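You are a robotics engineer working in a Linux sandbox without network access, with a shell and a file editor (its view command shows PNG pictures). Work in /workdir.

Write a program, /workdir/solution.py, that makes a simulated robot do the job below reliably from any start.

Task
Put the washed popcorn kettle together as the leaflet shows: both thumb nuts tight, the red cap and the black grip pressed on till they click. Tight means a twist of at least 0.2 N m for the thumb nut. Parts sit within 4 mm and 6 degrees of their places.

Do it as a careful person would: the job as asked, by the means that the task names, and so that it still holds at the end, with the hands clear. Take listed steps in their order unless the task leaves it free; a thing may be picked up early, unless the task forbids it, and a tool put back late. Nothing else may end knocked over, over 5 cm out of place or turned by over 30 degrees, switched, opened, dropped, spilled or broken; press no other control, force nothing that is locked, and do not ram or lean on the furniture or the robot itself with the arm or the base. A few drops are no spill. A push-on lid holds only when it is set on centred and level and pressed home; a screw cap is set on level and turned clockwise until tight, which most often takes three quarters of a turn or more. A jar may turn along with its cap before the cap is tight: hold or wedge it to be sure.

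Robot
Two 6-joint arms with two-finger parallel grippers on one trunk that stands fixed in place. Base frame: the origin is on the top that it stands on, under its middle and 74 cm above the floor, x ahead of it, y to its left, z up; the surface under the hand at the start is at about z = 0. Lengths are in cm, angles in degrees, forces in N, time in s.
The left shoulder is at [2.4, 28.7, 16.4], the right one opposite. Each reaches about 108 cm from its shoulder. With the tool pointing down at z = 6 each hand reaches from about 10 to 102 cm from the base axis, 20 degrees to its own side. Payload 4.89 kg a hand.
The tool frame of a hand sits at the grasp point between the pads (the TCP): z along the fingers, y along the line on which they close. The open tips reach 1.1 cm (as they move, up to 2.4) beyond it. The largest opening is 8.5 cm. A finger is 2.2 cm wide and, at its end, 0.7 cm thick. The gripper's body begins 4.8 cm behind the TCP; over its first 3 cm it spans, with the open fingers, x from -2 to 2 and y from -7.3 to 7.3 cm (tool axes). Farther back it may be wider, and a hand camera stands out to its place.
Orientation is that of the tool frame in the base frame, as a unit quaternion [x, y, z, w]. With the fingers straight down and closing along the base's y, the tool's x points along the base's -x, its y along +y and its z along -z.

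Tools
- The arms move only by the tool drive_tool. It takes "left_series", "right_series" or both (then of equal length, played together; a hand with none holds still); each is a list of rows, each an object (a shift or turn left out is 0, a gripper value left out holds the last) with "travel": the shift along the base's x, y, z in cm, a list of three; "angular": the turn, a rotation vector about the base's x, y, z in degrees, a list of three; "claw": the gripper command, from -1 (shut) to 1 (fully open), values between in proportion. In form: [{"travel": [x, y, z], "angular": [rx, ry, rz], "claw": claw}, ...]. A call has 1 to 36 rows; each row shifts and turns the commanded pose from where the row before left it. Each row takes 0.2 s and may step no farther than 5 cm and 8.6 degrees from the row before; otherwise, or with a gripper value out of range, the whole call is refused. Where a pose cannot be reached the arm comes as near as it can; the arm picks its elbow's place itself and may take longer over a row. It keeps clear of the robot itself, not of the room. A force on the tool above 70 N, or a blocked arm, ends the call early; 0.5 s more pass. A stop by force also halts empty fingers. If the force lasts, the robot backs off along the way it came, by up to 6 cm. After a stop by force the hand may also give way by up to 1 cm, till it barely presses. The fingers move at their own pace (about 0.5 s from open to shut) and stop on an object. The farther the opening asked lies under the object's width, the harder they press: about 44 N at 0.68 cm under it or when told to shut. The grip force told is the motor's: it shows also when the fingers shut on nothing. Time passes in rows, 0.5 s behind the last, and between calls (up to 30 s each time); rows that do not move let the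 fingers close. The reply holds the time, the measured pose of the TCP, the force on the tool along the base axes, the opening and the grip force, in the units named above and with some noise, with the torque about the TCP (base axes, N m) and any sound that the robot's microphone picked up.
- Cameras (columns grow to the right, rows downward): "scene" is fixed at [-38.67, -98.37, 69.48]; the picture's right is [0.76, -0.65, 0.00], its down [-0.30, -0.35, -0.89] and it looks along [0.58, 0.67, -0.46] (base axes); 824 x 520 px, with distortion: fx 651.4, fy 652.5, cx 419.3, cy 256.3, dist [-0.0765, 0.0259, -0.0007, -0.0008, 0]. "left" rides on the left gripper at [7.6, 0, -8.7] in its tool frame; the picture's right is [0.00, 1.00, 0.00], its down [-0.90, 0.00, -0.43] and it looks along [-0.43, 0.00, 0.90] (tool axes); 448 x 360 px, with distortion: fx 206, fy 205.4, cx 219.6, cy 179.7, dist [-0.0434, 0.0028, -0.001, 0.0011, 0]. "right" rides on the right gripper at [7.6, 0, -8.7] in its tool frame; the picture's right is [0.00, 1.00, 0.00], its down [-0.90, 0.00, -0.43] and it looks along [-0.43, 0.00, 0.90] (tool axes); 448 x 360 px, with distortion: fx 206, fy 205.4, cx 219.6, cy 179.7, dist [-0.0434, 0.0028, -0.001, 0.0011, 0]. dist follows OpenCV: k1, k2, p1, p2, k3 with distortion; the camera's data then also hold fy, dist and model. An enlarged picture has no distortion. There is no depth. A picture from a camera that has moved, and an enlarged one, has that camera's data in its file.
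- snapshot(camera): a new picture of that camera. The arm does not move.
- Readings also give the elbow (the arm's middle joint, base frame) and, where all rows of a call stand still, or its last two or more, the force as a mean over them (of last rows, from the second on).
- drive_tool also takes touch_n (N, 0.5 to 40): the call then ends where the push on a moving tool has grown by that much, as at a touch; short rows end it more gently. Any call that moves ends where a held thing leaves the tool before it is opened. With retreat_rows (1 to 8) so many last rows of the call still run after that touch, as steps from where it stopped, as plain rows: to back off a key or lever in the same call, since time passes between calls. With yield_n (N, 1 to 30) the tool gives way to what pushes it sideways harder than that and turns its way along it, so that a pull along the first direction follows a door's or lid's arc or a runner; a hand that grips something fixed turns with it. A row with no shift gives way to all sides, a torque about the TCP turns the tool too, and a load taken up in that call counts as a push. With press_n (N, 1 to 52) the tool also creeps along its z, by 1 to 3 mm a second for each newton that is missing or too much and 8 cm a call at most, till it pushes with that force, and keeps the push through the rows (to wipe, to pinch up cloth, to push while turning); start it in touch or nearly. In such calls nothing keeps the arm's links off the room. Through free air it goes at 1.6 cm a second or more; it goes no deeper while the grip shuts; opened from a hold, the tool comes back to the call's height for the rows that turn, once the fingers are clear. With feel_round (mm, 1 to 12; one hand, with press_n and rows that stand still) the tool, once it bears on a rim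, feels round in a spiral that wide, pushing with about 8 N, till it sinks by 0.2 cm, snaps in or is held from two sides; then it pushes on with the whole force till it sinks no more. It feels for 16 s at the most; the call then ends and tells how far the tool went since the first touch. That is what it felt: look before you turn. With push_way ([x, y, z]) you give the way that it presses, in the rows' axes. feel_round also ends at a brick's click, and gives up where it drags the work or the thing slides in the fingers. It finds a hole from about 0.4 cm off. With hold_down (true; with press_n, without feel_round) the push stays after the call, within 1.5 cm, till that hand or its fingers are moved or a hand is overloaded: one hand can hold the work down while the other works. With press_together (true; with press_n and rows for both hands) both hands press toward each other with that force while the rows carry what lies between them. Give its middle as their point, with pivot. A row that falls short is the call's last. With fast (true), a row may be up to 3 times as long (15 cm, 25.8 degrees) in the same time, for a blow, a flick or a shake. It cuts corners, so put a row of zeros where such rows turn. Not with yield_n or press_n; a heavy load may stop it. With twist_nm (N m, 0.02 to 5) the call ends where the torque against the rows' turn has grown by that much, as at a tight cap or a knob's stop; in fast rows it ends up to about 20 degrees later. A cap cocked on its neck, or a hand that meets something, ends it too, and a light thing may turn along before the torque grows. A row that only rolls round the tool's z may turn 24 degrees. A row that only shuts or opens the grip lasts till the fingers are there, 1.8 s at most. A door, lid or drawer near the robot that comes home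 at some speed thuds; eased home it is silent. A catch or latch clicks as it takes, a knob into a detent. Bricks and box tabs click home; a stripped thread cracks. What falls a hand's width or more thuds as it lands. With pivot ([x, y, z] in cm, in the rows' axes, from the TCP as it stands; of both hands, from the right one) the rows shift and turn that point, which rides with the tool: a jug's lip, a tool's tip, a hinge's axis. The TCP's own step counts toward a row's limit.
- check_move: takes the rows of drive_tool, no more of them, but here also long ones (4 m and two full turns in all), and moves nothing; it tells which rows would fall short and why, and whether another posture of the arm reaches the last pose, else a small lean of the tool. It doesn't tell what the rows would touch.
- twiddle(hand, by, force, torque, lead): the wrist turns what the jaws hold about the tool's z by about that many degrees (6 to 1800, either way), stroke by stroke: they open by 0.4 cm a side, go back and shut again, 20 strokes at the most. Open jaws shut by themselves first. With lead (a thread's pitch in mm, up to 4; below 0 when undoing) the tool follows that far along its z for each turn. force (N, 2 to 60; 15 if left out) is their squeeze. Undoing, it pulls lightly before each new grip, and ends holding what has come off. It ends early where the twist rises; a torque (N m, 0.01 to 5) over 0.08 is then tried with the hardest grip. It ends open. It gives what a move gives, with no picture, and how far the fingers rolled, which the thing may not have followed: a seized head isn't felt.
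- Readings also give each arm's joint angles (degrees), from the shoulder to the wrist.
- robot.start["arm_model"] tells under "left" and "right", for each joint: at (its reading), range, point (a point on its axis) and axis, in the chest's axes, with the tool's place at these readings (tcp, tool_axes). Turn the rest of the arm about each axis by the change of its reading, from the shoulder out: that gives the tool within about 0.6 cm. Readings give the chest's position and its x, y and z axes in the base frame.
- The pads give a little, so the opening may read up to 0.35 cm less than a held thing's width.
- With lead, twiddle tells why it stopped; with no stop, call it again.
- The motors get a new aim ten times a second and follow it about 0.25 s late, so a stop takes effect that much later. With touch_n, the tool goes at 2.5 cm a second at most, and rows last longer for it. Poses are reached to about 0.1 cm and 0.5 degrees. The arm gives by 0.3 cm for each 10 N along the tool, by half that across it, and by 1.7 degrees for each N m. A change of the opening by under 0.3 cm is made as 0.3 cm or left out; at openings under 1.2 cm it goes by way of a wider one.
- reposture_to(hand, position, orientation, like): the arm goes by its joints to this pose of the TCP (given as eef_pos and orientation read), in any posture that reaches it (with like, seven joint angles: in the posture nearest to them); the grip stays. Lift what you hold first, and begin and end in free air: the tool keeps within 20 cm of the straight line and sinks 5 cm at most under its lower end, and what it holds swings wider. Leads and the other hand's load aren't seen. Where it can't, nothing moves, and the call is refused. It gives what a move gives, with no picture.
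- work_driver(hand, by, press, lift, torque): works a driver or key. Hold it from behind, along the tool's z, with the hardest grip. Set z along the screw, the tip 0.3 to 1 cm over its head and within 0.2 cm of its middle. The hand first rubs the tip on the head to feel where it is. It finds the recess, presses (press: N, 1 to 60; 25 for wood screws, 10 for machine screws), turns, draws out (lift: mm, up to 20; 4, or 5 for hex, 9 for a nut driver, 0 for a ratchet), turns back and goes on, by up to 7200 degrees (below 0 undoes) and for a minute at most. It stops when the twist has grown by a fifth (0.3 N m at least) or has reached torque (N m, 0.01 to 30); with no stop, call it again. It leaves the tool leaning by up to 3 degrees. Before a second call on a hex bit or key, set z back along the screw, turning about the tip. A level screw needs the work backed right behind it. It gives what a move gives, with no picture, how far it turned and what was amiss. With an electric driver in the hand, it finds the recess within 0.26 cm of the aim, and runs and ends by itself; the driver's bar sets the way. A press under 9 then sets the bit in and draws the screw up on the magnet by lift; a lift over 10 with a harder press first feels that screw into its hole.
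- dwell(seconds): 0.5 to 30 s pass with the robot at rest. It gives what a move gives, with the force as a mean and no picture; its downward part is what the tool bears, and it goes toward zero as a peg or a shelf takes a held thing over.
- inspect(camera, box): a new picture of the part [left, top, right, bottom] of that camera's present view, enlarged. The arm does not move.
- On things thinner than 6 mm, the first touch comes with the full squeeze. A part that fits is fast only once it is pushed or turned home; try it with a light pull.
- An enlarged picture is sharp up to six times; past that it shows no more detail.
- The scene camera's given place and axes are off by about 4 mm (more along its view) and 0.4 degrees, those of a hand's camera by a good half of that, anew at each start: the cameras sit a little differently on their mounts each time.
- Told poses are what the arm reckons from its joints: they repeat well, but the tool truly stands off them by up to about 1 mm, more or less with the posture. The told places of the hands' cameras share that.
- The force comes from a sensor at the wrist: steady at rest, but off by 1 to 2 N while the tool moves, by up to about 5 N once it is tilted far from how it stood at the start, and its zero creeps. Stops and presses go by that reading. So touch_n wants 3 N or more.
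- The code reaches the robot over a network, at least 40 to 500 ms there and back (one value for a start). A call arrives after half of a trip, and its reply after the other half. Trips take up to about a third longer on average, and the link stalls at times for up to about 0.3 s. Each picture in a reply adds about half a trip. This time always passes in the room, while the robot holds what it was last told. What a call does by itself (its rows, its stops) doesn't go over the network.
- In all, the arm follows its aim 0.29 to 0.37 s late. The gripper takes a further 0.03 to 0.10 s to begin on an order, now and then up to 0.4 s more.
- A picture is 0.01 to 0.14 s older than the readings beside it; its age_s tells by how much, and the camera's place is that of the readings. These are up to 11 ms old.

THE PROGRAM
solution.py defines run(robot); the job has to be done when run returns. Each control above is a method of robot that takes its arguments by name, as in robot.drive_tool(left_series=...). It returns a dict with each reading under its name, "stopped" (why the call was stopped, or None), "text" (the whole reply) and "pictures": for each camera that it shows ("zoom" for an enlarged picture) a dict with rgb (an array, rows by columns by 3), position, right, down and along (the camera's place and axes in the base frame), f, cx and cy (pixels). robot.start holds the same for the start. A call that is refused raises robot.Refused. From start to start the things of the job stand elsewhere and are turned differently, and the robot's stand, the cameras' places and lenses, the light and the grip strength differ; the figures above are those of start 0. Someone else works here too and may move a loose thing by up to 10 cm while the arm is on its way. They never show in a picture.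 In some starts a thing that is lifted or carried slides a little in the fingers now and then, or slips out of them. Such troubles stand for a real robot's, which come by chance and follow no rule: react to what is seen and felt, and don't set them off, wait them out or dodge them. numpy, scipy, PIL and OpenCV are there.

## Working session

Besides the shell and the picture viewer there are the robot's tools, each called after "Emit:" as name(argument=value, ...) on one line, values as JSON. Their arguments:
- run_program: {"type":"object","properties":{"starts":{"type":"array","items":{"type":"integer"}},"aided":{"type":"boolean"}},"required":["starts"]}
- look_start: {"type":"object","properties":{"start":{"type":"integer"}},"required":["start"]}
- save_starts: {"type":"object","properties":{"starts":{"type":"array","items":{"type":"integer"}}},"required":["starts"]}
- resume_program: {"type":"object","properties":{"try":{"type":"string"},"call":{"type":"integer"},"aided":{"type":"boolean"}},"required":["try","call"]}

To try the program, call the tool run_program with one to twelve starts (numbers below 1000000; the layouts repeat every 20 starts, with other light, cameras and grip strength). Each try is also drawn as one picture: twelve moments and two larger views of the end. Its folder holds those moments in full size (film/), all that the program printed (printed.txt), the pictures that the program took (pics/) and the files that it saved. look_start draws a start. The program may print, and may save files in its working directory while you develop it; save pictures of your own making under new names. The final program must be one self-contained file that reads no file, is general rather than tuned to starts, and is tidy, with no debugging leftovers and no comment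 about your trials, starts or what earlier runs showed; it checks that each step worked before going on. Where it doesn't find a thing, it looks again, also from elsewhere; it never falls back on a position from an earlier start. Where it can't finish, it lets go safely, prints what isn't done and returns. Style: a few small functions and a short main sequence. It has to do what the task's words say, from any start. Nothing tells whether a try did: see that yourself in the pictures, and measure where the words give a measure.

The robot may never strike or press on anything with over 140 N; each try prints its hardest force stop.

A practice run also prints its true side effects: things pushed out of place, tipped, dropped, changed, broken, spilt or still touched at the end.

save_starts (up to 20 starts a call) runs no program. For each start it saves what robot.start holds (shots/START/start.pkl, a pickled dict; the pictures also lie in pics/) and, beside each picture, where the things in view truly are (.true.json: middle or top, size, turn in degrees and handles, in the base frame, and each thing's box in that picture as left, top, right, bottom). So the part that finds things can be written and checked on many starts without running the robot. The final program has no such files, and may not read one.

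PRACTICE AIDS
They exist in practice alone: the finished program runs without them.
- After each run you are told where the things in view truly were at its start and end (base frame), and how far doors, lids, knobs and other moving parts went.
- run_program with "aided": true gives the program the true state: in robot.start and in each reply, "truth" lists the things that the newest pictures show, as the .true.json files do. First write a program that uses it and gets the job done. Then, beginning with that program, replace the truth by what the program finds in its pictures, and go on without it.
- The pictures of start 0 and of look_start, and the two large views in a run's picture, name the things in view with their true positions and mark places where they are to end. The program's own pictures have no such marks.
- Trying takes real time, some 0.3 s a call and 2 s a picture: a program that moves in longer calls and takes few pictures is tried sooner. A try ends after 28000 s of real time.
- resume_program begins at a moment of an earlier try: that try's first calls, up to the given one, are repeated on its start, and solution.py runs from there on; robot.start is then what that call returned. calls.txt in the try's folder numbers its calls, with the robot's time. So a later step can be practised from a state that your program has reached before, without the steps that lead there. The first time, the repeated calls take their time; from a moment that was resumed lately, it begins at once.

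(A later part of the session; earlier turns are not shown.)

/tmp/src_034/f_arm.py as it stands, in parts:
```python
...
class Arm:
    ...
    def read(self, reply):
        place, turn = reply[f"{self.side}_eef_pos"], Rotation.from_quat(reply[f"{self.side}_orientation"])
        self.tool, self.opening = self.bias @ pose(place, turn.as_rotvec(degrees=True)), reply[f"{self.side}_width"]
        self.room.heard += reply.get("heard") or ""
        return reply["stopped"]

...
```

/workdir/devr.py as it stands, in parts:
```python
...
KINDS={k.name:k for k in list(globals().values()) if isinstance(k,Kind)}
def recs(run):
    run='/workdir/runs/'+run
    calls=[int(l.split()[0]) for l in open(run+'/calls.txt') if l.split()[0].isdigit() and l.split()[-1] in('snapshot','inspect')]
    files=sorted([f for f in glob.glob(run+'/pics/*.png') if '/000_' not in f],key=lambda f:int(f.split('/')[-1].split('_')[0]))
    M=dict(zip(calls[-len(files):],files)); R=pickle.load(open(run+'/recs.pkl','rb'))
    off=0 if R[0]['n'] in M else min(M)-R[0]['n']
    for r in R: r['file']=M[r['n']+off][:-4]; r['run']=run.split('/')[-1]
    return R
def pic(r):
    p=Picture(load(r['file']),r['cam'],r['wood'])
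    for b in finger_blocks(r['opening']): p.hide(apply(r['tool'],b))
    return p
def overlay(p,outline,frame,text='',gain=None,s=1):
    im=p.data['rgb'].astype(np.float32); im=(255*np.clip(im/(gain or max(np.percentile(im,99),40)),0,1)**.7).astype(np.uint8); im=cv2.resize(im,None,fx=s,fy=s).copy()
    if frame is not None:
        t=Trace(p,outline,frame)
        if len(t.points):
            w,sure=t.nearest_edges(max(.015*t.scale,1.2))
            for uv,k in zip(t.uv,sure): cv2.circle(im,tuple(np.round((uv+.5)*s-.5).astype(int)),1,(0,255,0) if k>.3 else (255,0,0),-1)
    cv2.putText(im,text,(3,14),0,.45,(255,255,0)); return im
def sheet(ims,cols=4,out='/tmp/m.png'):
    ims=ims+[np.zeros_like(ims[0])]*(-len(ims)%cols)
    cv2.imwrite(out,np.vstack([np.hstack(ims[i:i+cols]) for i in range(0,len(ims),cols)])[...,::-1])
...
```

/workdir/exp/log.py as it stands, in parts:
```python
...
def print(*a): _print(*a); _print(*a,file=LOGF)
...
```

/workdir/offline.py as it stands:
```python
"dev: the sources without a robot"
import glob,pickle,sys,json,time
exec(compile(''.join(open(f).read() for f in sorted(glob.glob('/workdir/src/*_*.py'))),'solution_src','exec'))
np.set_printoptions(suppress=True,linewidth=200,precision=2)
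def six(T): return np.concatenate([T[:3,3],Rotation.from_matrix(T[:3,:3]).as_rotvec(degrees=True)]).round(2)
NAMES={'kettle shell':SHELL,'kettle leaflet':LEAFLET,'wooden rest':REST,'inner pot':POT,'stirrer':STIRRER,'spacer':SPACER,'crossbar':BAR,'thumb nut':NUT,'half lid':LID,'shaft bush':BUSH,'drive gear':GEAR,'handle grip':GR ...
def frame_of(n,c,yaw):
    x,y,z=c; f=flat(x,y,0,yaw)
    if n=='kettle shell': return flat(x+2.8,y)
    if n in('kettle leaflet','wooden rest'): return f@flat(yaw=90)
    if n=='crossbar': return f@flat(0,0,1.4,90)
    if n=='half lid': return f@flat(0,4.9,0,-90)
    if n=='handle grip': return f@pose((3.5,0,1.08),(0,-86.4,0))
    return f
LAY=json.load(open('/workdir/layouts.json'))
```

```bash
cd /workdir && grep -n "===== red cap" runs/034_start144/log.txt; sed -n '/===== red cap/,$p' runs/034_start144/log.txt | cut -c1-180 | head -60; ls runs/034_start144 runs/034_start144/film; ls runs/034_start144/pics | tail -25
```

```text
295:562 1211 ===== red cap [ 33.4 -38.9] real 1367
562 1211 ===== red cap [ 33.4 -38.9] real 1367
566 1218    see l shaft 0.94 at [34.92 -7.13  2.5 ] yaw -1.2 tilt 0 n 109 d [-0.11  0.03] -0.4 
571 1230   travel r [ 34. -37.  10.] lean 15 10s
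572 1230    see r red cap 0.95 at [ 33.4  -38.92   0.  ] yaw -0.5 tilt 0 n 76 d [ 0.05 -0.02] -0.0 
572 1230    see r red cap 0.95 at [ 33.4  -38.92   0.  ] yaw -0.5 tilt 0 n 76 d [ 0.05 -0.02] -0.0 
572 1230    see r red cap 0.40 at [ 32.78 -39.41   1.  ] yaw -140.3 tilt 90 n 69 d [-1.43 -0.5 ] -139.8 
572 1230    see r red cap 0.51 at [ 33.38 -38.95   1.7 ] yaw 179.5 tilt 180 n 76 d [ 0.02 -0.05] 0.0 
580 1242    shut 0.92 w 1.95 [ 0.07 -0.06  0.    0.    0.    0.  ]
580 1242    free 0.92 w 1.95 [ 0.01  0.02 -0.05  0.07  0.01  0.  ]
582 1244   took right lean 14/14 hold [-0.35  0.01  2.97] w 1.95
584 1248   HEARD thud
584 1248   STOPPED drive_tool stopped in row 11 (right hand): the held thing left the tool; the commanded pose is now the measured one
584 1248   ! travel Trouble the right arm was stopped on its way
red cap: the right arm was stopped on its way
584 1248   >> put_back
584 1248   >> find
597 1262    see r red cap 0.51 at [ 46.77 -34.83   0.  ] yaw -0.5 tilt 0 n 106 d [0.02 0.17] 0.0 
597 1262    see r red cap 0.43 at [ 47.03 -35.93   1.  ] yaw -98.7 tilt 90 n 72 d [-0.57 -0.93] -98.2 
597 1262    see r red cap 0.39 at [ 46.92 -34.95   1.7 ] yaw 179.5 tilt 180 n 106 d [0.16 0.05] -0.0 
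604 1272    see l red cap 0.58 at [ 47.01 -35.21   0.  ] yaw -0.5 tilt 0 n 105 d [0.27 0.03] -0.0 
604 1272    see l red cap 0.74 at [ 46.77 -35.64   1.  ] yaw -111.9 tilt 90 n 106 d [-0.83 -0.39] -111.4 
604 1272    see l red cap 0.50 at [ 47.04 -35.01   1.7 ] yaw 179.5 tilt 180 n 114 d [0.28 0.24] 0.0 
608 1278    see l shaft 0.95 at [34.88 -7.14  2.5 ] yaw -1.1 tilt 0 n 109 d [-0.14  0.01] -0.4 
608 1278   ! take Trouble no hand gets to it
red cap: no hand gets to it
609 1278    see l shaft 0.94 at [34.88 -7.14  2.5 ] yaw -1.1 tilt 0 n 109 d [-0.14  0.02] -0.4 
609 1278   ! take Trouble no hand gets to it
red cap: no hand gets to it
610 1278    see l shaft 0.95 at [34.88 -7.14  2.5 ] yaw -1.3 tilt 0 n 109 d [-0.14  0.02] -0.5 
610 1278   ! take Trouble no hand gets to it
red cap: no hand gets to it
611 1278    see l shaft 0.96 at [34.88 -7.14  2.5 ] yaw -1.2 tilt 0 n 109 d [-0.14  0.02] -0.4 
611 1278   ! take Trouble no hand gets to it
red cap: no hand gets to it
612 1278    see l shaft 0.95 at [34.88 -7.14  2.5 ] yaw -1.1 tilt 0 n 109 d [-0.14  0.02] -0.4 
612 1278   ! take Trouble no hand gets to it
red cap: no hand gets to it
613 1278    see l shaft 0.95 at [34.88 -7.14  2.5 ] yaw -1.3 tilt 0 n 109 d [-0.14  0.02] -0.6 
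613 1278   ! take Trouble no hand gets to it
red cap: no hand gets to it
614 1278    see l shaft 0.95 at [34.88 -7.14  2.5 ] yaw -1.2 tilt 0 n 109 d [-0.14  0.02] -0.4 
614 1278   ! take Trouble no hand gets to it
red cap: no hand gets to it
615 1278    see l shaft 0.95 at [34.88 -7.14  2.5 ] yaw -1.3 tilt 0 n 109 d [-0.14  0.02] -0.6 
615 1278   ! take Trouble no hand gets to it
red cap: no hand gets to it
616 1278    see l shaft 0.95 at [34.88 -7.14  2.5 ] yaw -1.3 tilt 0 n 109 d [-0.14  0.02] -0.5 
616 1278   ! take Trouble no hand gets to it
red cap: no hand gets to it
617 1278    see l shaft 0.95 at [34.88 -7.14  2.5 ] yaw -1.4 tilt 0 n 109 d [-0.14  0.02] -0.6 
617 1278   ! take Trouble no hand gets to it
red cap: no hand gets to it
618 1278    see l shaft 0.95 at [34.88 -7.14  2.5 ] yaw -1.3 tilt 0 n 109 d [-0.14  0.02] -0.6 
618 1278   ! take Trouble no hand gets to it
red cap: no hand gets to it
619 1278    see l shaft 0.95 at [34.88 -7.14  2.5 ] yaw -1.2 tilt 0 n 109 d [-0.14  0.02] -0.4 
619 1278   ! take Trouble no hand gets to it
red cap: no hand gets to it
620 1278    see l shaft 0.94 at [34.88 -7.14  2.5 ] yaw -1.4 tilt 0 n 109 d [-0.14  0.02] -0.6 
620 1278   ! take Trouble no hand gets to it
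runs/034_start144:
calls.txt
film
film.png
log.txt
pics
printed.txt
recs.pkl
solution.py

runs/034_start144/film:
00_0s.png
01_43s.png
02_83s.png
03_117s.png
04_167s.png
05_235s.png
06_330s.png
07_455s.png
08_828s.png
09_966s.png
10_1135s.png
11_1304s.png
662_zoom.png
663_zoom.json
663_zoom.png
664_zoom.json
664_zoom.png
665_zoom.json
665_zoom.png
666_zoom.json
666_zoom.png
667_zoom.json
667_zoom.png
668_zoom.json
668_zoom.png
669_zoom.json
669_zoom.png
670_zoom.json
670_zoom.png
671_zoom.json
671_zoom.png
672_zoom.json
672_zoom.png
673_zoom.json
673_zoom.png
674_zoom.json
674_zoom.png
```

```bash
cd /workdir && sed -n '/===== thumb nut/,/===== half lid/p' runs/034_start147/log.txt | cut -c1-160 | head -70; cat mock.py
```

```text
279  358 ===== thumb nut [ 37.6 -20.2] real 369
283  364    see r stud 0.98 at [35.02 13.33  0.01] yaw 0.0 tilt 0 n 48 d [ 0.01 -0.  ] -0.0 
287  369    see r thumb nut 0.68 at [ 37.53 -20.1    0.  ] yaw -0.5 tilt 0 n 117 d [-0.06  0.09] 0.0 
287  369    see r thumb nut 0.68 at [ 37.53 -20.1    0.  ] yaw -0.5 tilt 0 n 117 d [-0.06  0.09] 0.0 
287  369    see r thumb nut 0.43 at [ 38.54 -19.81   0.47] yaw 16.8 tilt 43 n 116 d [0.24 0.39] 17.3 
287  369    see r thumb nut 0.32 at [ 38.53 -19.67   1.28] yaw 22.9 tilt 90 n 137 d [0.18 0.52] 23.4 
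287  369    see r thumb nut 0.28 at [ 37.55 -20.09   1.5 ] yaw 179.5 tilt 180 n 161 d [-0.07  0.1 ] -0.0 
295  381    shut 0.81 w 2.61 [0.   0.01 0.   0.   0.   0.  ]
295  381    free 0.81 w 2.61 [ 0.01  0.03 -0.04  0.94  1.49  0.01]
297  382   took right lean 0/0 hold [-0.04 -0.03  2.75] w 2.61
300  387    free 0.72 w 2.54 [-0.04  0.03  0.02  1.14 -0.57 -0.  ]
300  387   firm  w 2.54
305  394     sink 0.13 [34.97 13.31 14.81] F [-0.5, -0.1, 3.8] calls 2
310  400     sink 0.17 [34.89 13.32 14.85] F [-0.1, -0.2, 3.8] calls 2
316  406     sink 0.16 [35.16 13.36 14.84] F [-8.4, -0.1, 5.0] calls 1
323  415     sink 0.15 [35.03 13.43 14.83] F [-0.4, 0.2, 3.0] calls 2
329  421     sink 0.51 [34.86 13.2  15.19] F [0.0, 1.2, 0.2] calls 1
336  430     sink 0.72 [34.96 13.37 15.4 ] F [-1.0, -0.2, 1.9] calls 2
344  439     sink 0.58 [34.97 13.26 15.26] F [-1.1, 0.5, 0.3] calls 3
349  445     sink 0.64 [34.83 13.36 15.32] F [0.9, -0.2, 1.8] calls 2
357  455     sink 0.23 [34.88 13.28 14.91] F [1.2, 2.4, 5.6] calls 3
364  464     sink 0.15 [35.27 13.52 14.83] F [-4.9, -1.8, 1.9] calls 2
371  472     sink 0.75 [35.11 13.26 15.43] F [-0.2, 0.7, 2.1] calls 2
377  479     sink 0.76 [35.01 13.57 15.44] F [0.2, 0.4, 1.9] calls 2
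381  484     sink 0.75 [34.94 13.08 15.43] F [-0.3, 0.1, 1.8] calls 2
385  489     sink 0.75 [34.77 13.31 15.43] F [0.4, 0.3, 2.1] calls 2
389  494     sink 0.75 [35.19 13.29 15.43] F [0.2, 0.7, 1.5] calls 2
393  498     sink 0.76 [34.89 13.56 15.44] F [0.5, 0.6, 2.0] calls 2
398  505     sink 0.74 [34.85 13.12 15.42] F [-0.1, 0.9, 1.6] calls 2
403  511     sink 0.14 [35.22 13.55 14.82] F [3.7, 0.9, 2.4] calls 3
410  519     sink 0.25 [35.03 13.19 14.93] F [-1.1, -0.1, 4.4] calls 2
410  519   thread 0.64 hop None
410  519   lower False part-seat [ 0.04 -0.12  0.5 ]
414  522    free 0.49 w 2.54 [ 0.09  0.05 -0.18 -0.82 -0.68  0.  ]
415  522    free 0.48 w 2.54 [ 0.03  0.04 -0.14 -1.02  0.49  0.  ]
415  522    free 0.78 w 2.54 [-0.05  0.   -0.   -0.51  2.01 -0.01]
415  522   SLID [  0.48   0.15  -0.41   4.69 -17.3   -0.01] w 2.54
418  527    free 0.91 w 2.54 [ 0.02  0.02  0.1   0.31  0.24 -0.  ]
418  527   firm  w 2.54
424  536     sink 0.28 [35.47 13.08 15.38] F [0.0, 0.5, 2.3] calls 2
429  542     sink 0.26 [35.32 13.13 15.36] F [-1.3, -0.1, 7.0] calls 2
433  546     sink 0.26 [35.56 13.07 15.36] F [-1.3, 0.0, 7.0] calls 2
437  551     sink 0.27 [35.33 13.23 15.37] F [-0.8, 0.6, 2.2] calls 2
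443  559     sink 0.27 [35.38 13.02 15.37] F [-0.6, 0.8, 2.7] calls 2
448  565     sink 0.17 [35.56 13.28 15.27] F [0.7, 1.5, 5.7] calls 2
452  570     sink 0.26 [35.43 13.   15.36] F [-1.0, -0.2, 6.7] calls 2
456  574     sink 0.26 [35.23 13.24 15.36] F [-1.4, -0.4, 6.6] calls 2
462  581     sink 0.27 [35.22 13.02 15.37] F [-0.4, 0.3, 2.4] calls 2
469  590     sink 0.25 [35.62 13.09 15.35] F [-1.7, -0.1, 6.8] calls 2
476  598     sink 0.25 [35.67 12.94 15.35] F [-1.3, -0.4, 6.6] calls 2
480  602     sink 0.23 [35.4  13.33 15.33] F [-1.3, -0.8, 6.6] calls 2
487  610     sink 0.25 [35.37 12.9  15.35] F [-1.4, -0.4, 6.7] calls 2
491  615     sink 0.23 [35.21 13.1  15.33] F [-1.2, -0.5, 6.6] calls 2
498  623     sink 0.26 [35.59 13.13 15.36] F [-0.9, -0.3, 6.8] calls 2
503  628     sink 0.24 [35.29 13.31 15.34] F [-2.0, -0.2, 7.1] calls 2
507  633     sink 0.24 [35.34 12.9  15.34] F [-1.5, -0.1, 6.7] calls 2
511  637     sink 0.14 [35.58 13.33 15.24] F [0.8, 0.5, 4.3] calls 1
517  644     sink 0.25 [35.53 12.85 15.35] F [-1.2, -0.7, 7.0] calls 2
517  644   thread 0.64 hop None
517  644   lower False part-seat [ 0.11 -0.26  0.5 ]
thumb nut: it does not go onto its seat
518  646   >> put_back
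521  656   lower True part-seat [ 0.02  0.   -0.02]
527  666    see r stud 0.98 at [35.38 13.55  0.01] yaw 0.0 tilt 0 n 48 d [0.36 0.22] -0.0 
531  674    see r thumb nut 0.79 at [ 44.   -49.95   0.  ] yaw 29.5 tilt 0 n 117 d [0.01 0.05] -0.0 
531  674    see r thumb nut 0.79 at [ 44.   -49.95   0.  ] yaw 29.5 tilt 0 n 117 d [0.03 0.05] -0.0 
531  674    see r thumb nut 0.56 at [ 44.86 -50.51   0.47] yaw -34.6 tilt 43 n 116 d [ 0.27 -0.86] -64.1 
531  674    see r thumb nut 0.30 at [ 44.79 -50.66   1.28] yaw -40.7 tilt 90 n 137 d [ 0.15 -1.04] -70.2 
531  674    see r thumb nut 0.31 at [ 44.01 -49.95   1.5 ] yaw -150.5 tilt 180 n 161 d [0.01 0.04] -0.0 
536  682    shut 0.84 w 2.61 [-0.03 -0.02  0.    0.    0.   -0.  ]
"dev: kinematic dry run"
exec(open('/workdir/offline.py').read())
class Mock:
    class Refused(Exception): pass
    def __init__(s):
        s.T={'left':pointing((54,15.3,36.3)),'right':pointing((58.7,-41.8,29.5))}; s.w={'left':8.52,'right':8.52}; s.t=0
        p=pickle.load(open('/workdir/runs/007_start21/survey.pkl','rb'))[0]['pictures']; s.start=dict(s.rep(),pictures=p)
    def rep(s,**k):
        r=dict(stopped=None,text='every row is in reach'); r.update(k)
        for a,T in s.T.items(): r.update({a+'_eef_pos':T[:3,3],a+'_orientation':Rotation.from_matrix(T[:3,:3]).as_quat(),a+'_width':s.w[a]})
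        return r
    def check_move(s,**k):
        assert len(list(k.values())[0])<=36; return s.rep()
    def drive_tool(s,**k):
        for a in s.T:
            for row in k.get(a+'_series',[]):
                s.t+=.2
                if 'claw' in row: s.w[a]=4.26*(row['claw']+1)
                else:
                    assert norm(row['travel'])<=5 and norm(row['angular'])<=8.6
                    s.T[a]=stepped(s.T[a],np.array(row['travel']),row['angular'])
        s.t+=.8
        return s.rep(heard='snap' if 'press_n' in k else None)
    def twiddle(s,hand,**k): s.T[hand]=raised(s.T[hand],-.55); return s.rep(stopped='torque asked for',**{'fingers rolled':2150})
def look_closely(arm,thing): return True
def has_slid(arm): return False
def close_on(arm,thing,tool):
    arm.move(tool); arm.jaws(thing.kind.width); arm.part,arm.hold=thing,inv(arm.tool)@thing.pose
    LOG.append('%s:%s%d/%d'%(thing.kind.name.split()[-1][:4],arm.side[0],180-tilt_of(tool),180-tilt_of(inv(arm.hold)))); return True
def lower(arm,place,seat): arm.move(place@inv(arm.hold)); return True
def sink(arm,h): arm.move(raised(arm.aim,h+.6-arm.aim[2,3])); return .6
_travel=Arm.travel
def travel(s,*a):
    t=time.time()
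    try: _travel(s,*a)
    except NoWay: LOG.append('NOWAY(%s %s %.0fs)'%(s.side,a[0][:3,3].round(),time.time()-t)); raise
Arm.travel=travel
def find(room,things,views=OVERVIEWS):
    for side,tool in views:
        with suppress(NoWay): next(a for a in room.arms if a.side==side).travel(tool)
def survey(room,shell,leaflet,bar):
    for a in room.arms: a.move(raised(a.aim,max(42-a.aim[2,3],0)))
    for a in room.arms: a.travel(a.park)
    for t in LAYOUT:
        if t['name']=='wooden rest': room.things.append(Thing(REST))
        for th in room.things:
            if th.pose is None and th.kind is NAMES.get(t['name']):
                th.pose=th.home=frame_of(t['name'],t['c'],t['yaw']); break
    room.wall=shell.pose[1,3]+64
    find(room,[])
    for a in room.arms[::-1]:
        for yaw in (0,90,-90,180):
            with suppress(NoWay): a.travel(pointing((*shell.pose[:2,3],17),yaw))
if __name__=='__main__':
  for n in sys.argv[1:]:
    LAYOUT=LAY[str(int(n)%20)]; LOG=[]; rng=np.random.default_rng(int(n)); t0=time.time(); r=Mock(); run(r)
    print(n,'cpu %.0f robot %.0f'%(time.time()-t0,r.t),' '.join(LOG),flush=True)
```

```bash
cd /workdir && cat > /tmp/st.py <<'E'
import glob,re,collections
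rows=collections.defaultdict(list)
for d in sorted(glob.glob('runs/03[1-4]_*')):
    import os
    f=d+'/log.txt' if os.path.exists(d+'/log.txt') else d+'/printed.txt'
    cur=None; s=[]
    for l in open(f):
        m=re.search(r'===== ([a-z ]+)',l)
        if m: cur=m.group(1).strip(); s=[]
        m=re.search(r'took \w+ lean (\S+)',l)
        if m: lean=m.group(1); s=[]
        m=re.search(r'sink (\S+) .*F \[(.*)\] calls (\d)',l)
        if m: s.append('%s(%s)'%(m.group(1),m.group(2).split(',')[2].strip()))
        m=re.search(r'lower (\w+) part-seat \[(.*)\]',l)
        if m and s: rows[cur].append((d[5:],lean,' '.join(s[:5]),m.group(2).split()[2])); s=[]
for k in ('thumb nut','red cap','half lid'):
    print(k)
    for r in rows[k]: print('  ',*r)
E
python3 /tmp/st.py | awk '{printf "%s |", $0; if (NR%2==0) print ""}' | sed 's/start//g'
```

```text
thumb nut |   031_113 0/0 -0.01(-0.5) 0.60(0.6) 0. |
   031_113 15/15 0.04(-1.2) 0.58(0.1) -0.01 |   031_116 0/0 -0.01(-0.2) 0.62(1.2) 0.02 |
   031_116 0/0 -0.02(0.2) 0.58(1.3) -0.02 |   031_117 15/15 -0.06(-0.5) 0.59(0.2) -0.01 |
   031_117 15/15 -0.05(-0.3) 0.63(0.8) 0.03 |   031_118 14/14 -0.01(0.4) 0.54(0.7) -0.06 |
   031_118 14/14 -0.02(-0.3) 0.62(0.8) 0.02 |   031_121 0/0 0.27(0.9) 0.00(-0.2) 0.63(0.9) 0.03 |
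   031_121 44/44 0.41(3.0) 0.40(3.0) 0.38(2.7) 0.38(3.2) 0.36(3.3) 0.01 |   031_122 15/15 0.07(0.5) 0.66(1.4) 0.06 |
   031_122 15/15 -0.05(0.6) 0.62(1.7) 0.02 |   031_123 0/0 0.03(-0.3) 0.60(0.7) -0. |
   031_123 15/15 -0.02(0.5) 0.60(1.2) -0. |   031_124 15/15 -0.02(-0.4) 0.61(0.5) 0.02 |
   031_124 14/14 0.04(-0.3) 0.60(0.7) -0. |   031_125 0/0 -0.01(-0.1) 0.61(0.1) 0.01 |
   031_125 14/14 0.01(-0.4) 0.61(0.7) 0.01 |   031_130 15/15 -0.02(0.3) 0.60(1.2) 0. |
   031_130 0/0 -0.01(-0.3) 0.65(0.7) 0.05 |   033_126 14/14 0.01(-1.0) 0.63(0.0) 0.03 |
   033_126 0/0 0.10(-0.6) 0.64(0.5) 0.04 |   033_127 15/15 -0.05(-0.3) 0.64(0.4) 0.04 |
   033_127 0/0 -0.02(-0.8) 0.60(0.1) 0. |   033_128 14/15 -0.02(-0.2) 0.62(0.8) 0.02 |
   033_128 0/0 -0.05(-1.5) 0.63(0.0) 0.03 |   033_129 29/29 0.01(-1.2) 0.64(-0.1) 0.04 |
   033_129 15/15 0.03(-1.1) 0.63(-0.1) 0.03 |   033_131 0/0 -0.01(-0.7) 0.60(-0.1) -0. |
   033_132 14/14 0.03(-0.2) 0.61(0.4) 0.01 |   033_132 14/14 -0.01(-0.8) 0.62(0.4) 0.02 |
   033_134 15/15 -0.01(-1.0) 0.64(-0.3) 0.04 |   033_134 15/15 0.05(-1.4) 0.63(-0.7) 0.03 |
   033_135 14/15 0.05(-0.1) 0.64(1.3) 0.04 |   033_135 29/29 -0.01(1.1) 0.62(2.1) 0.02 |
   033_139 15/15 -0.03(-0.6) 0.64(0.8) 0.04 |   033_139 0/0 0.20(3.6) 0.01(-2.5) 0.60(-0.7) 0. |
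   033_140 14/14 -0.06(-0.6) 0.63(0.1) 0.03 |   033_140 45/44 0.01(-0.9) 0.61(0.1) 0.01 |
   033_141 0/0 0.23(4.5) 0.21(4.0) 0.32(-0.1) 0.35(-0.1) 0.05(-0.7) -0. |   033_141 44/44 0.38(0.2) 0.37(0.8) 0.37(1.2) 0.35(0.7) 0.36(0.8) 0.49 |
   033_141 44/44 0.42(1.0) 0.40(1.0) 0.40(1.4) 0.34(0.4) 0.43(1.4) 0.12 |   033_141 45/44 0.46(0.9) 0.44(0.8) 0.45(0.8) 0.45(0.7) 0.44(0.4) 0.08 |
   033_142 14/14 0.00(1.0) 0.58(1.3) -0.02 |   033_142 14/14 0.01(0.4) 0.62(1.6) 0.02 |
   034_143 0/0 -0.03(0.4) 0.58(0.6) -0.02 |   034_143 0/0 0.03(0.0) 0.62(1.3) 0.02 |
   034_144 14/14 -0.07(0.1) 0.64(0.5) 0.04 |   034_144 15/15 -0.00(-0.3) 0.62(0.5) 0.02 |
   034_145 0/0 0.25(5.1) -0.00(-0.6) 0.63(0.6) 0.03 |   034_145 14/14 0.05(0.9) 0.61(1.6) 0.01 |
   034_146 0/0 -0.00(-0.4) 0.62(0.7) 0.02 |   034_146 14/14 0.06(-0.6) 0.61(0.5) 0.01 |
   034_147 0/0 0.13(3.8) 0.17(3.8) 0.16(5.0) 0.15(3.0) 0.51(0.2) 0.5 |   034_147 0/0 0.28(2.3) 0.26(7.0) 0.26(7.0) 0.27(2.2) 0.27(2.7) 0.5 |
   034_147 0/0 -0.00(0.6) 0.62(1.4) 0.02 |   034_147 14/14 0.01(1.3) 0.61(2.4) 0.01 |
   034_148 0/0 0.10(-0.6) 0.59(-0.1) -0.01 |   034_148 15/14 0.02(-0.2) 0.63(1.0) 0.03 |
   034_149 29/29 0.28(-0.1) 0.02(-1.0) 0.63(0.3) 0.03 |   034_149 14/14 0.02(0.3) 0.65(0.6) 0.05 |
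   034_150 14/14 -0.05(-0.6) 0.58(0.8) -0.02 |   034_150 0/0 0.06(-0.5) 0.61(-0.6) 0.01 |
   034_151 0/0 0.04(-0.5) 0.60(0.5) 0. |   034_151 30/30 0.05(-1.6) 0.58(-0.8) -0.02 |
   034_152 15/15 0.07(-0.1) 0.67(0.2) 0.07 |   034_152 14/14 -0.03(-0.8) 0.62(0.5) 0.02 |
   034_153 0/0 0.01(-0.5) 0.59(0.0) -0.01 |   034_153 15/15 0.04(-0.3) 0.63(0.7) 0.03 |
   034_154 15/15 0.01(0.1) 0.63(1.0) 0.03 |   034_154 14/14 -0.01(-0.1) 0.60(1.7) 0. |
red cap |   031_113 30/30 -0.01(-1.8) 0.63(-0.8) 0.03 |
   031_116 14/14 0.00(-0.4) 0.61(0.8) 0.01 |   031_117 14/14 -0.05(-0.2) 0.60(0.0) -0. |
   031_118 45/44 0.39(0.1) 0.40(-0.5) -0.04(-0.6) 0.60(1.1) 0.01 |   031_121 30/30 0.06(2.2) 0.65(3.3) 0.05 |
   031_122 14/14 0.00(1.0) 0.62(1.9) 0.02 |   031_123 15/15 -0.01(0.9) 0.61(1.5) 0.01 |
   031_124 15/15 -0.01(0.2) 0.58(0.6) -0.02 |   031_125 15/15 -0.06(0.7) 0.60(1.7) -0. |
   031_130 45/45 0.00(2.7) 0.61(3.7) 0.01 |   033_126 15/14 0.01(-0.6) 0.62(0.4) 0.02 |
   033_127 0/0 -0.03(-0.3) 0.63(0.4) 0.03 |   033_128 0/0 -0.00(-1.1) 0.61(0.1) 0.01 |
   033_129 14/14 0.05(-0.5) 0.60(0.9) 0. |   033_132 29/29 0.01(-0.2) 0.62(0.7) 0.02 |
   033_135 14/14 -0.09(0.2) 0.63(1.4) 0.03 |   033_139 29/30 0.35(-0.8) 0.06(0.1) 0.60(0.9) -0. |
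   033_140 15/15 0.05(-0.1) 0.58(0.5) -0.02 |   033_141 30/30 0.00(-0.5) 0.59(1.1) -0.01 |
   033_142 15/15 -0.08(0.9) 0.61(1.2) 0.01 |   034_143 14/14 0.05(0.0) 0.60(1.3) 0. |
   034_145 15/15 -0.03(0.2) 0.63(0.9) 0.03 |   034_146 14/14 -0.02(0.3) 0.62(0.6) 0.02 |
   034_147 0/0 -0.05(0.7) 0.63(2.0) 0.03 |   034_148 0/0 -0.00(-1.5) 0.60(-1.3) 0. |
   034_149 15/15 0.07(-0.2) 0.63(1.1) 0.03 |   034_150 30/30 0.02(-0.3) 0.62(1.5) 0.02 |
   034_151 14/14 -0.02(-1.6) 0.58(-1.0) -0.02 |   034_152 29/29 -0.02(-1.5) 0.63(0.1) 0.03 |
   034_153 30/30 0.07(-0.6) 0.65(-0.1) 0.05 |   034_154 14/14 0.02(0.8) 0.62(2.0) 0.02 |
half lid |   031_113 0/0 0.01(0.0) 0.58(0.9) -0.01 |
   031_113 29/29 0.07(-0.5) 0.58(0.1) -0. |   031_116 14/14 0.03(-1.2) 0.58(1.0) -0.05 |
   031_116 0/0 0.08(-0.1) 0.59(1.0) -0.01 |   031_117 15/14 -0.03(-0.8) 0.61(0.4) 0.01 |
   031_117 0/0 0.00(-1.1) 0.65(0.4) 0.06 |   031_118 14/14 0.04(-2.4) 0.61(-1.3) 0.01 |
   031_118 0/0 0.02(-1.6) 0.60(-0.4) -0.01 |   031_121 15/15 0.00(-0.7) 0.55(0.5) -0.05 |
   031_121 29/29 -0.01(-0.4) 0.54(1.5) -0.05 |   031_122 0/0 0.10(-0.2) 0.58(0.3) -0.03 |
   031_122 0/0 -0.03(-1.8) 0.54(1.1) -0.05 |   031_123 15/15 0.03(0.6) 0.60(1.7) -0.02 |
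   031_123 0/0 -0.06(-0.4) 0.59(1.1) -0.03 |   031_124 0/0 0.03(0.6) 0.60(2.3) -0.02 |
   031_124 29/29 -0.03(-1.1) 0.67(0.6) 0.08 |   031_125 30/30 0.24(2.7) 0.17(3.5) 0.15(2.1) 0.14(1.4) 0.13(1.4) 0.29 |
   031_125 0/0 0.01(0.3) 0.59(1.2) 0.02 |   031_130 14/14 0.00(-0.2) 0.58(1.2) -0.04 |
   031_130 44/44 0.04(-0.3) 0.59(1.0) -0.02 |   033_126 0/0 0.07(0.6) 0.61(1.4) 0.05 |
   033_126 29/29 0.05(0.6) 0.60(1.2) 0.01 |   033_127 29/30 -0.03(-1.4) 0.62(0.0) 0.04 |
   033_127 0/0 0.23(4.9) 0.02(-0.6) 0.80(0.0) 0.21 |   033_128 14/14 -0.04(-0.8) 0.67(1.2) 0.05 |
   033_128 0/0 0.10(0.1) 0.61(1.1) 0.03 |   033_129 14/14 0.03(0.3) 0.58(1.3) -0.01 |
   033_129 0/0 0.01(0.2) 0.56(1.6) -0.04 |   033_132 29/29 0.04(-1.5) 0.49(-0.4) -0.1 |
   033_132 0/0 0.04(-1.1) 0.58(0.1) -0.01 |   033_134 15/15 0.02(-0.6) 0.58(0.3) -0.04 |
   033_134 44/44 0.10(5.0) 0.94(1.8) 0.38 |   033_135 14/14 0.05(-0.8) 0.63(0.2) 0.03 |
   033_135 15/14 0.03(-1.0) 0.63(0.3) 0.04 |   033_139 0/0 0.05(-0.5) 0.53(1.2) -0.1 |
   033_139 14/14 -0.02(-0.4) 0.64(0.9) 0.03 |   033_140 0/0 0.06(0.1) 0.61(1.7) 0.01 |
   033_140 14/14 0.02(0.8) 0.57(1.3) -0.02 |   033_141 15/14 -0.00(-0.9) 0.52(-0.2) -0.08 |
   033_141 29/29 -0.02(1.6) 0.60(2.9) 0.02 |   033_142 0/0 -0.05(0.7) 0.59(2.4) 0.01 |
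   033_142 0/0 0.09(1.2) 0.62(1.7) 0.01 |   034_143 15/15 -0.06(0.6) 0.58(0.7) -0.02 |
   034_143 0/0 -0.01(-0.5) 0.59(1.3) -0.01 |   034_144 0/0 0.04(-1.3) 0.57(-0.1) -0.03 |
   034_144 29/29 0.06(-0.4) 0.58(0.7) 0. |   034_145 30/30 0.04(-0.4) 0.61(1.2) -0. |
   034_145 0/0 0.01(-0.2) 0.58(0.7) -0.03 |   034_146 0/0 -0.04(0.0) 0.61(1.3) -0. |
   034_146 29/30 0.03(0.6) 0.62(1.9) 0.02 |   034_147 29/30 0.00(-0.4) 0.54(1.3) -0.03 |
   034_147 0/0 0.06(0.3) 0.74(0.5) 0.14 |   034_148 14/14 -0.07(-1.2) 0.66(0.2) 0.09 |
   034_148 0/0 -0.08(-0.7) 0.59(0.4) 0.02 |   034_149 14/14 0.02(0.8) 0.64(2.2) 0.04 |
   034_149 0/0 0.03(-0.6) 0.61(0.4) 0.03 |   034_150 15/15 0.05(-1.0) 0.61(0.6) 0. |
   034_150 0/0 0.00(-1.2) 0.59(0.4) -0.02 |   034_151 15/15 -0.00(0.5) 0.62(2.2) 0.01 |
   034_151 0/0 -0.01(-0.2) 0.60(0.7) 0.01 |   034_152 29/29 0.27(3.4) 0.19(3.8) 0.02(-0.5) 0.56(0.9) -0.06 |
   034_152 0/0 -0.02(-0.9) 0.59(0.2) -0.03 |   034_153 0/0 -0.02(-0.8) 0.53(1.0) -0.07 |
   034_153 30/30 0.12(0.1) 0.55(1.3) -0.04 |   034_154 14/14 -0.07(-0.9) 0.58(0.6) -0.02 |
   034_154 44/44 0.01(-0.6) 0.55(0.9) -0.06 |
```

```bash
cd /workdir && ls runs/034_start144/pics | grep png | tail -24 | head -12; sed -n '595,610p' runs/034_start144/calls.txt | cut -c1-140
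```

```text
592_zoom.png
601_zoom.png
619_zoom.png
625_zoom.png
633_zoom.png
641_right.png
645_right.png
650_right.png
651_zoom.png
657_left.png
658_zoom.png
662_zoom.png
595 1261.6 s drive_tool
596 1261.8 s snapshot
597 1262.3 s inspect
598 1263.9 s drive_tool
599 1264.3 s check_move
600 1268.0 s drive_tool
601 1268.3 s check_move
602 1272.3 s drive_tool
603 1272.5 s snapshot
604 1273.0 s inspect
605 1274.6 s drive_tool
606 1275.0 s check_move
607 1277.9 s drive_tool
608 1278.2 s inspect
609 1279.7 s inspect
610 1281.2 s inspect
```

```bash
cd /workdir && cat devr.py offline.py src/c_vision.py
```

```text
"dev: recorded fits of a run"
exec(open('/workdir/devs.py').read())
KINDS={k.name:k for k in list(globals().values()) if isinstance(k,Kind)}
def recs(run):
    run='/workdir/runs/'+run
    calls=[int(l.split()[0]) for l in open(run+'/calls.txt') if l.split()[0].isdigit() and l.split()[-1] in('snapshot','inspect')]
    files=sorted([f for f in glob.glob(run+'/pics/*.png') if '/000_' not in f],key=lambda f:int(f.split('/')[-1].split('_')[0]))
    M=dict(zip(calls[-len(files):],files)); R=pickle.load(open(run+'/recs.pkl','rb'))
    off=0 if R[0]['n'] in M else min(M)-R[0]['n']
    for r in R: r['file']=M[r['n']+off][:-4]; r['run']=run.split('/')[-1]
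    return R
def pic(r):
    p=Picture(load(r['file']),r['cam'],r['wood'])
    for b in finger_blocks(r['opening']): p.hide(apply(r['tool'],b))
    return p
def overlay(p,outline,frame,text='',gain=None,s=1):
    im=p.data['rgb'].astype(np.float32); im=(255*np.clip(im/(gain or max(np.percentile(im,99),40)),0,1)**.7).astype(np.uint8); im=cv2.resize(im,None,fx=s,fy=s).copy()
    if frame is not None:
        t=Trace(p,outline,frame)
        if len(t.points):
            w,sure=t.nearest_edges(max(.015*t.scale,1.2))
            for uv,k in zip(t.uv,sure): cv2.circle(im,tuple(np.round((uv+.5)*s-.5).astype(int)),1,(0,255,0) if k>.3 else (255,0,0),-1)
    cv2.putText(im,text,(3,14),0,.45,(255,255,0)); return im
def sheet(ims,cols=4,out='/tmp/m.png'):
    ims=ims+[np.zeros_like(ims[0])]*(-len(ims)%cols)
    cv2.imwrite(out,np.vstack([np.hstack(ims[i:i+cols]) for i in range(0,len(ims),cols)])[...,::-1])
def show(rs,cols=4): sheet([overlay(pic(r),KINDS[r['kind']].outline,r['frame'],'%s %d %s %.2f'%(r['run'],r['n'],r['tag'],r['found'])) for r in rs],cols)
"dev: the sources without a robot"
import glob,pickle,sys,json,time
exec(compile(''.join(open(f).read() for f in sorted(glob.glob('/workdir/src/*_*.py'))),'solution_src','exec'))
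np.set_printoptions(suppress=True,linewidth=200,precision=2)
def six(T): return np.concatenate([T[:3,3],Rotation.from_matrix(T[:3,:3]).as_rotvec(degrees=True)]).round(2)
NAMES={'kettle shell':SHELL,'kettle leaflet':LEAFLET,'wooden rest':REST,'inner pot':POT,'stirrer':STIRRER,'spacer':SPACER,'crossbar':BAR,'thumb nut':NUT,'half lid':LID,'shaft bush':BUSH,'drive gear':GEAR,'handle grip':GRIP,'shaft cap':CAP}
def frame_of(n,c,yaw):
    x,y,z=c; f=flat(x,y,0,yaw)
    if n=='kettle shell': return flat(x+2.8,y)
    if n in('kettle leaflet','wooden rest'): return f@flat(yaw=90)
    if n=='crossbar': return f@flat(0,0,1.4,90)
    if n=='half lid': return f@flat(0,4.9,0,-90)
    if n=='handle grip': return f@pose((3.5,0,1.08),(0,-86.4,0))
    return f
LAY=json.load(open('/workdir/layouts.json'))


# ---------------------------------------------------------------- pictures

WOOD, GREY, BRASS, RED = range(4)


def ramp(value, zero, one):
    return np.clip((value - zero) / (one - zero), 0, 1)


def chroma_of(rgb):
    """For each pixel: how warm its colour is (red over blue), and how much it leans to green."""
    r, g, b = np.log(cv2.GaussianBlur(rgb.astype(np.float32), (0, 0), 0.6) + 4).transpose(2, 0, 1)
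    return np.dstack([r - b, 2 * g - r - b])


def wood_in(rgb):
    """The chroma of the warmer part of a picture of the table."""
    chroma = chroma_of(rgb[:len(rgb) // 2]).reshape(-1, 2)
    return np.median(chroma[chroma[:, 0] > np.percentile(chroma[:, 0], 95) - 0.25], 0)


def tints_of(chroma):
    """From the chroma less the table's: how much each pixel looks like wood, a colourless thing, brass and red plastic."""
    warmth, green = chroma[..., 0], chroma[..., 1]
    brass, red = ramp(green, 0.1, 0.24) * ramp(warmth, -0.6, -0.4), ramp(green, -0.2, -0.4)
    grey = ramp(warmth, -0.22, -0.45) * (1 - brass - red)
    return np.dstack([1 - grey - brass - red, grey, brass, red]).astype(np.float32)


def sample(image, uv):
    count = uv.size // 2
    table = np.zeros((count // 256 + 1, 256, 2), np.float32)
    table.reshape(-1, 2)[:count] = np.clip(uv.reshape(-1, 2), -9, 9999)
    values = cv2.remap(image, table, None, cv2.INTER_LINEAR).reshape(-1, *image.shape[2:])
    return values[:count].reshape(uv.shape[:-1] + image.shape[2:])


def told_pose(camera):
    return np.vstack([np.column_stack([camera[key] for key in ("right", "down", "along", "position")]), (0, 0, 0, 1)])


class Picture:
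    """A picture with its camera's pose, its edges and tints, and the part of it that nothing hides."""

    def __init__(self, data, camera, wood):
        self.data, self.pose = data, camera
        smooth = cv2.GaussianBlur(data["rgb"].astype(np.float32), (0, 0), 1.0)
        gx, gy = (cv2.Sobel(smooth, cv2.CV_32F, dx, 1 - dx, scale=1 / 8) for dx in (1, 0))
        gx, gy = (np.dstack([g.mean(2), 1.5 * (g[..., 0] - g[..., 2]), g[..., 0] - g[..., 1]]) for g in (gx, gy))
        edges = np.dstack([(gx * gx - gy * gy).sum(2), 2 * (gx * gy).sum(2), (gx * gx + gy * gy).sum(2)])
        self.edges = edges / max(np.median(edges[..., 2]), 0.2)     # in units of the grain
        self.chroma = chroma_of(data["rgb"]) - wood
        self.tints = tints_of(self.chroma)
        self.clear = np.ones(smooth.shape[:2], np.float32)

    def hide(self, points):
        """Leave out what lies behind the hull of these points."""
        uv = self.project(points)
        uv = uv[np.abs(uv).max(1) < 2e4]
        if len(uv) > 2:
            cv2.fillConvexPoly(self.clear, cv2.convexHull(uv.astype(np.int32)), 0)

    def project(self, points, nudge=np.eye(4)):
        local = apply(inv(self.pose @ nudge), points)
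        x, y = (local[..., i] / np.maximum(local[..., 2], 1e-3) for i in (0, 1))
        data = self.data
        if "dist" in data:
            k1, k2, p1, p2, k3 = data["dist"]
            r = np.minimum(x * x + y * y, 4)
            x, y = x * k + 2 * p1 * x * y + p2 * (r + 2 * x * x), y * k + p1 * (r + 2 * y * y) + 2 * p2 * x * y
        return np.stack([data["cx"] + data["f"] * x, data["cy"] + data.get("fy", data["f"]) * y], -1)

    def tint_at(self, tint, points, unseen):
        uv = self.project(points)
        shown = sample(self.clear, uv)
        return sample(self.tints, uv)[..., tint] * shown + unseen * (1 - shown)

    def pixels_per_cm(self, point):
        return self.data["f"] / max(apply(inv(self.pose), point)[2], 1.0)


# ---------------------------------------------------------------- outlines (lists of short strokes) and fitting them

def ring(radius, z, at=(0, 0), span=(0, 360)):
    angle = np.radians(np.linspace(*span, int(np.clip(radius * 40, 36, 90)), endpoint=False))
    out = np.column_stack([np.cos(angle), np.sin(angle), 0 * angle])
    points = np.array([*at, z]) + radius * out
    return np.stack([points, points + 0.01 * np.cross(UP, out)], 1)


def line(start, end, spacing=0.15):
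    start, way = np.array(start, float), np.subtract(end, start)
    points = start + np.linspace(0.08, 0.92, int(np.clip(norm(way) / spacing, 4, 40)))[:, None] * way
    return np.stack([points, points + 0.01 * way / norm(way)], 1)


def loop(corners, spacing=0.15):
    return np.vstack([line(a, b, spacing) for a, b in zip(corners, np.roll(corners, 1, 0))])


def turned(eye, profile, at=(0, 0)):
    """The outline, seen from the eye, of a round thing whose profile (radius, height) runs out, up and back in."""
    profile, sight = np.array(profile, float), eye[:2] - at
    faces = np.diff(profile, axis=0)[:, ::-1] * (1, -1)
    faces /= norm(faces, axis=1, keepdims=True)
    strokes = [np.zeros((0, 2, 3))]
    for i, (radius, z) in enumerate(profile):
        beside = faces[max(i - 1, 0):i + 1]
        sharp = beside[0] @ beside[1] < 0.85 if len(beside) == 2 else beside[0, 0] == 0
        if radius and sharp:
            rim = ring(radius, z, at)
            across = (rim[:, 0, :2] - at) @ sight / radius - radius
            strokes.append(rim[(beside[:, :1] * across + beside[:, 1:] * (eye[2] - z) > 0.1 * norm(eye - (*at, z))).any(0)])
    for (out, up), low, high in zip(faces, profile, profile[1:]):
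        graze = (low[0] - up / max(out, 1e-6) * (eye[2] - low[1])) / max(norm(sight), 1e-6)
        if abs(graze) < 0.95 and high[1] - low[1] > 0.3 and norm(sight) > 0.15 * abs(eye[2] - high[1]):
            for angle in np.arctan2(sight[1], sight[0]) + np.arccos(graze) * np.array([1, -1]):
                strokes.append(line(*[(at[0] + r * np.cos(angle), at[1] + r * np.sin(angle), z) for r, z in (low, high)]))
    return np.vstack(strokes)


class Trace:
    """The strokes of an outline that one picture shows, with their normals in the picture."""

    def __init__(self, picture, outline, frame):
        strokes = np.vstack(outline(apply(inv(frame), picture.pose[:3, 3])))
        uv = picture.project(apply(frame, strokes))
        shown = sample(picture.clear, uv[:, 0]) > 0.99
        along = uv[shown, 1] - uv[shown, 0]
        self.picture, self.points, self.uv, self.share = picture, strokes[shown, 0], uv[shown, 0], shown.mean()
        self.normal = along[:, ::-1] * [1, -1] / np.maximum(norm(along, axis=1, keepdims=True), 1e-9)
        self.scale = picture.pixels_per_cm(apply(frame, self.points.mean(0))) if shown.any() else 1.0

    def offset(self, frame, nudge=np.eye(4)):
        return ((self.picture.project(apply(frame, self.points), nudge) - self.uv) * self.normal).sum(1)

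    def across(self, edges, uv):
        """How much more the colour changes across each stroke than along it, at that stroke's row of pixels."""
        edges, (nx, ny) = sample(edges, uv), self.normal.T[..., None]
        return np.maximum((nx * nx - ny * ny) * edges[..., 0] + 2 * nx * ny * edges[..., 1], 0)

    def nearest_edges(self, blur):
        """For each stroke: how far along its normal (pixels) the picture has an edge, and how surely."""
        steps = np.arange(-np.ceil(3 * blur) - 1, np.ceil(3 * blur) + 2)
        strength = np.sqrt(self.across(self.picture.edges, self.uv[:, None] + steps[:, None] * self.normal[:, None]))
        before, here, after = strength[:, :-2], strength[:, 1:-1], strength[:, 2:]
        peak = (here > before) & (here >= after)
        where = steps[1:-1] + peak * 0.5 * (after - before) / np.maximum(2 * here - before - after, 1e-6)
        weight = peak * here ** 4 / (here ** 4 + 36) * np.exp(-0.5 * (where / blur) ** 2)
        return (weight ** 2 * where).sum(1) / ((weight ** 2).sum(1) + 1e-9), weight.max(1)


def slide(outline, picture, frames, reach, step, axes=((1, 0, 0), (0, 1, 0))):
    """Of these poses, each shifted within reach along two axes, the one that lays the outline best on the edges."""
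    marks = np.arange(-reach, reach + step / 2, step)
    shifts = np.stack(np.meshgrid(marks, marks), -1).reshape(-1, 2) @ np.array(axes, float)
    traces = [Trace(picture, outline, frame) for frame in frames]
    edges = cv2.GaussianBlur(picture.edges / (picture.edges[..., 2:] + 8), (0, 0), max(0.35 * step * traces[0].scale, 0.3))
    support = np.array([trace.across(edges, picture.project(apply(frame, trace.points)[:, None] + shifts)).sum(0)
                        / (len(trace.points) + 20) for frame, trace in zip(frames, traces)])
    frame, shift = np.unravel_index(support.argmax(), support.shape)
    return shifted(frames[frame], shifts[shift])


def lens_change(values):
    """A camera's correction: three shifts, three turns and a change of focal length in per cent."""
    return pose(values[:3], values[3:6]) @ np.diag([1, 1, 1 + values[6] / 100, 1])


def fit(outline, pictures, frame, play, blurs=(0.12, 0.06, 0.025), camera_play=np.zeros(7)):
    """Move a pose, within its play (three shifts, three turns), till its outline lies on the pictures' edges.

    With camera_play the pictures' camera is corrected too. Returns the pose and the share of the outline found.
    """
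    play = np.concatenate([play, camera_play]).astype(float)
    free = np.flatnonzero(play)
    moved, found = np.zeros(13), 0.0
    for blur in np.repeat(blurs, 3):
        traces = [trace for trace in (Trace(picture, outline, frame) for picture in pictures) if len(trace.points) > 3]
        if not traces:
            return frame, 0.0
        matrix, target, sure = np.diag(play[free] ** -2), -moved[free] * play[free] ** -2, []
        nudges = [(stepped(frame, p[:3], p[3:6]), lens_change(p[6:])) for p in np.eye(13)[free] * 0.01]
        for trace in traces:
            width = max(blur * trace.scale, 1.2)
            where, weight = trace.nearest_edges(width)
            slope = np.column_stack([trace.offset(*nudged) / 0.01 for nudged in nudges])
            matrix += (slope.T * weight) @ slope / (2 * width) ** 2
            target += (slope.T * weight) @ where / (2 * width) ** 2
            sure.append(weight)
        step = np.zeros(13)
        step[free] = np.linalg.solve(matrix, target)
        moved += step
        frame = stepped(frame, step[:3], step[3:6])
        for picture in pictures:
            picture.pose = picture.pose @ lens_change(step[6:])
        found = np.mean(np.concatenate(sure) > 0.3)
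    return frame, found
```

```bash
cd /workdir && cat > /tmp/v.py <<'E'
exec(open('/workdir/devr.py').read())
R=recs('034_start147')
rs=[r for r in R if r['n'] in (295,300,415,418) and r['tag']=='free']
rs=[rs[0],rs[1],rs[-2],rs[-1]]
R2=recs('034_start144')
r2=[r for r in R2 if r['n'] in (597,604)]
ims=[overlay(pic(r),KINDS[r['kind']].outline,r['frame'],'%d %s %.2f'%(r['n'],r['tag'],r['found'])) for r in rs]
ims+=[overlay(pic(r),KINDS[r['kind']].outline,f,'%d %.2f'%(r['n'],r['found'])) for r in (r2[1],r2[4]) for f in (None,r['frame'])]
sheet(ims)
E
python3 /tmp/v.py
```

```text
(no output)
```

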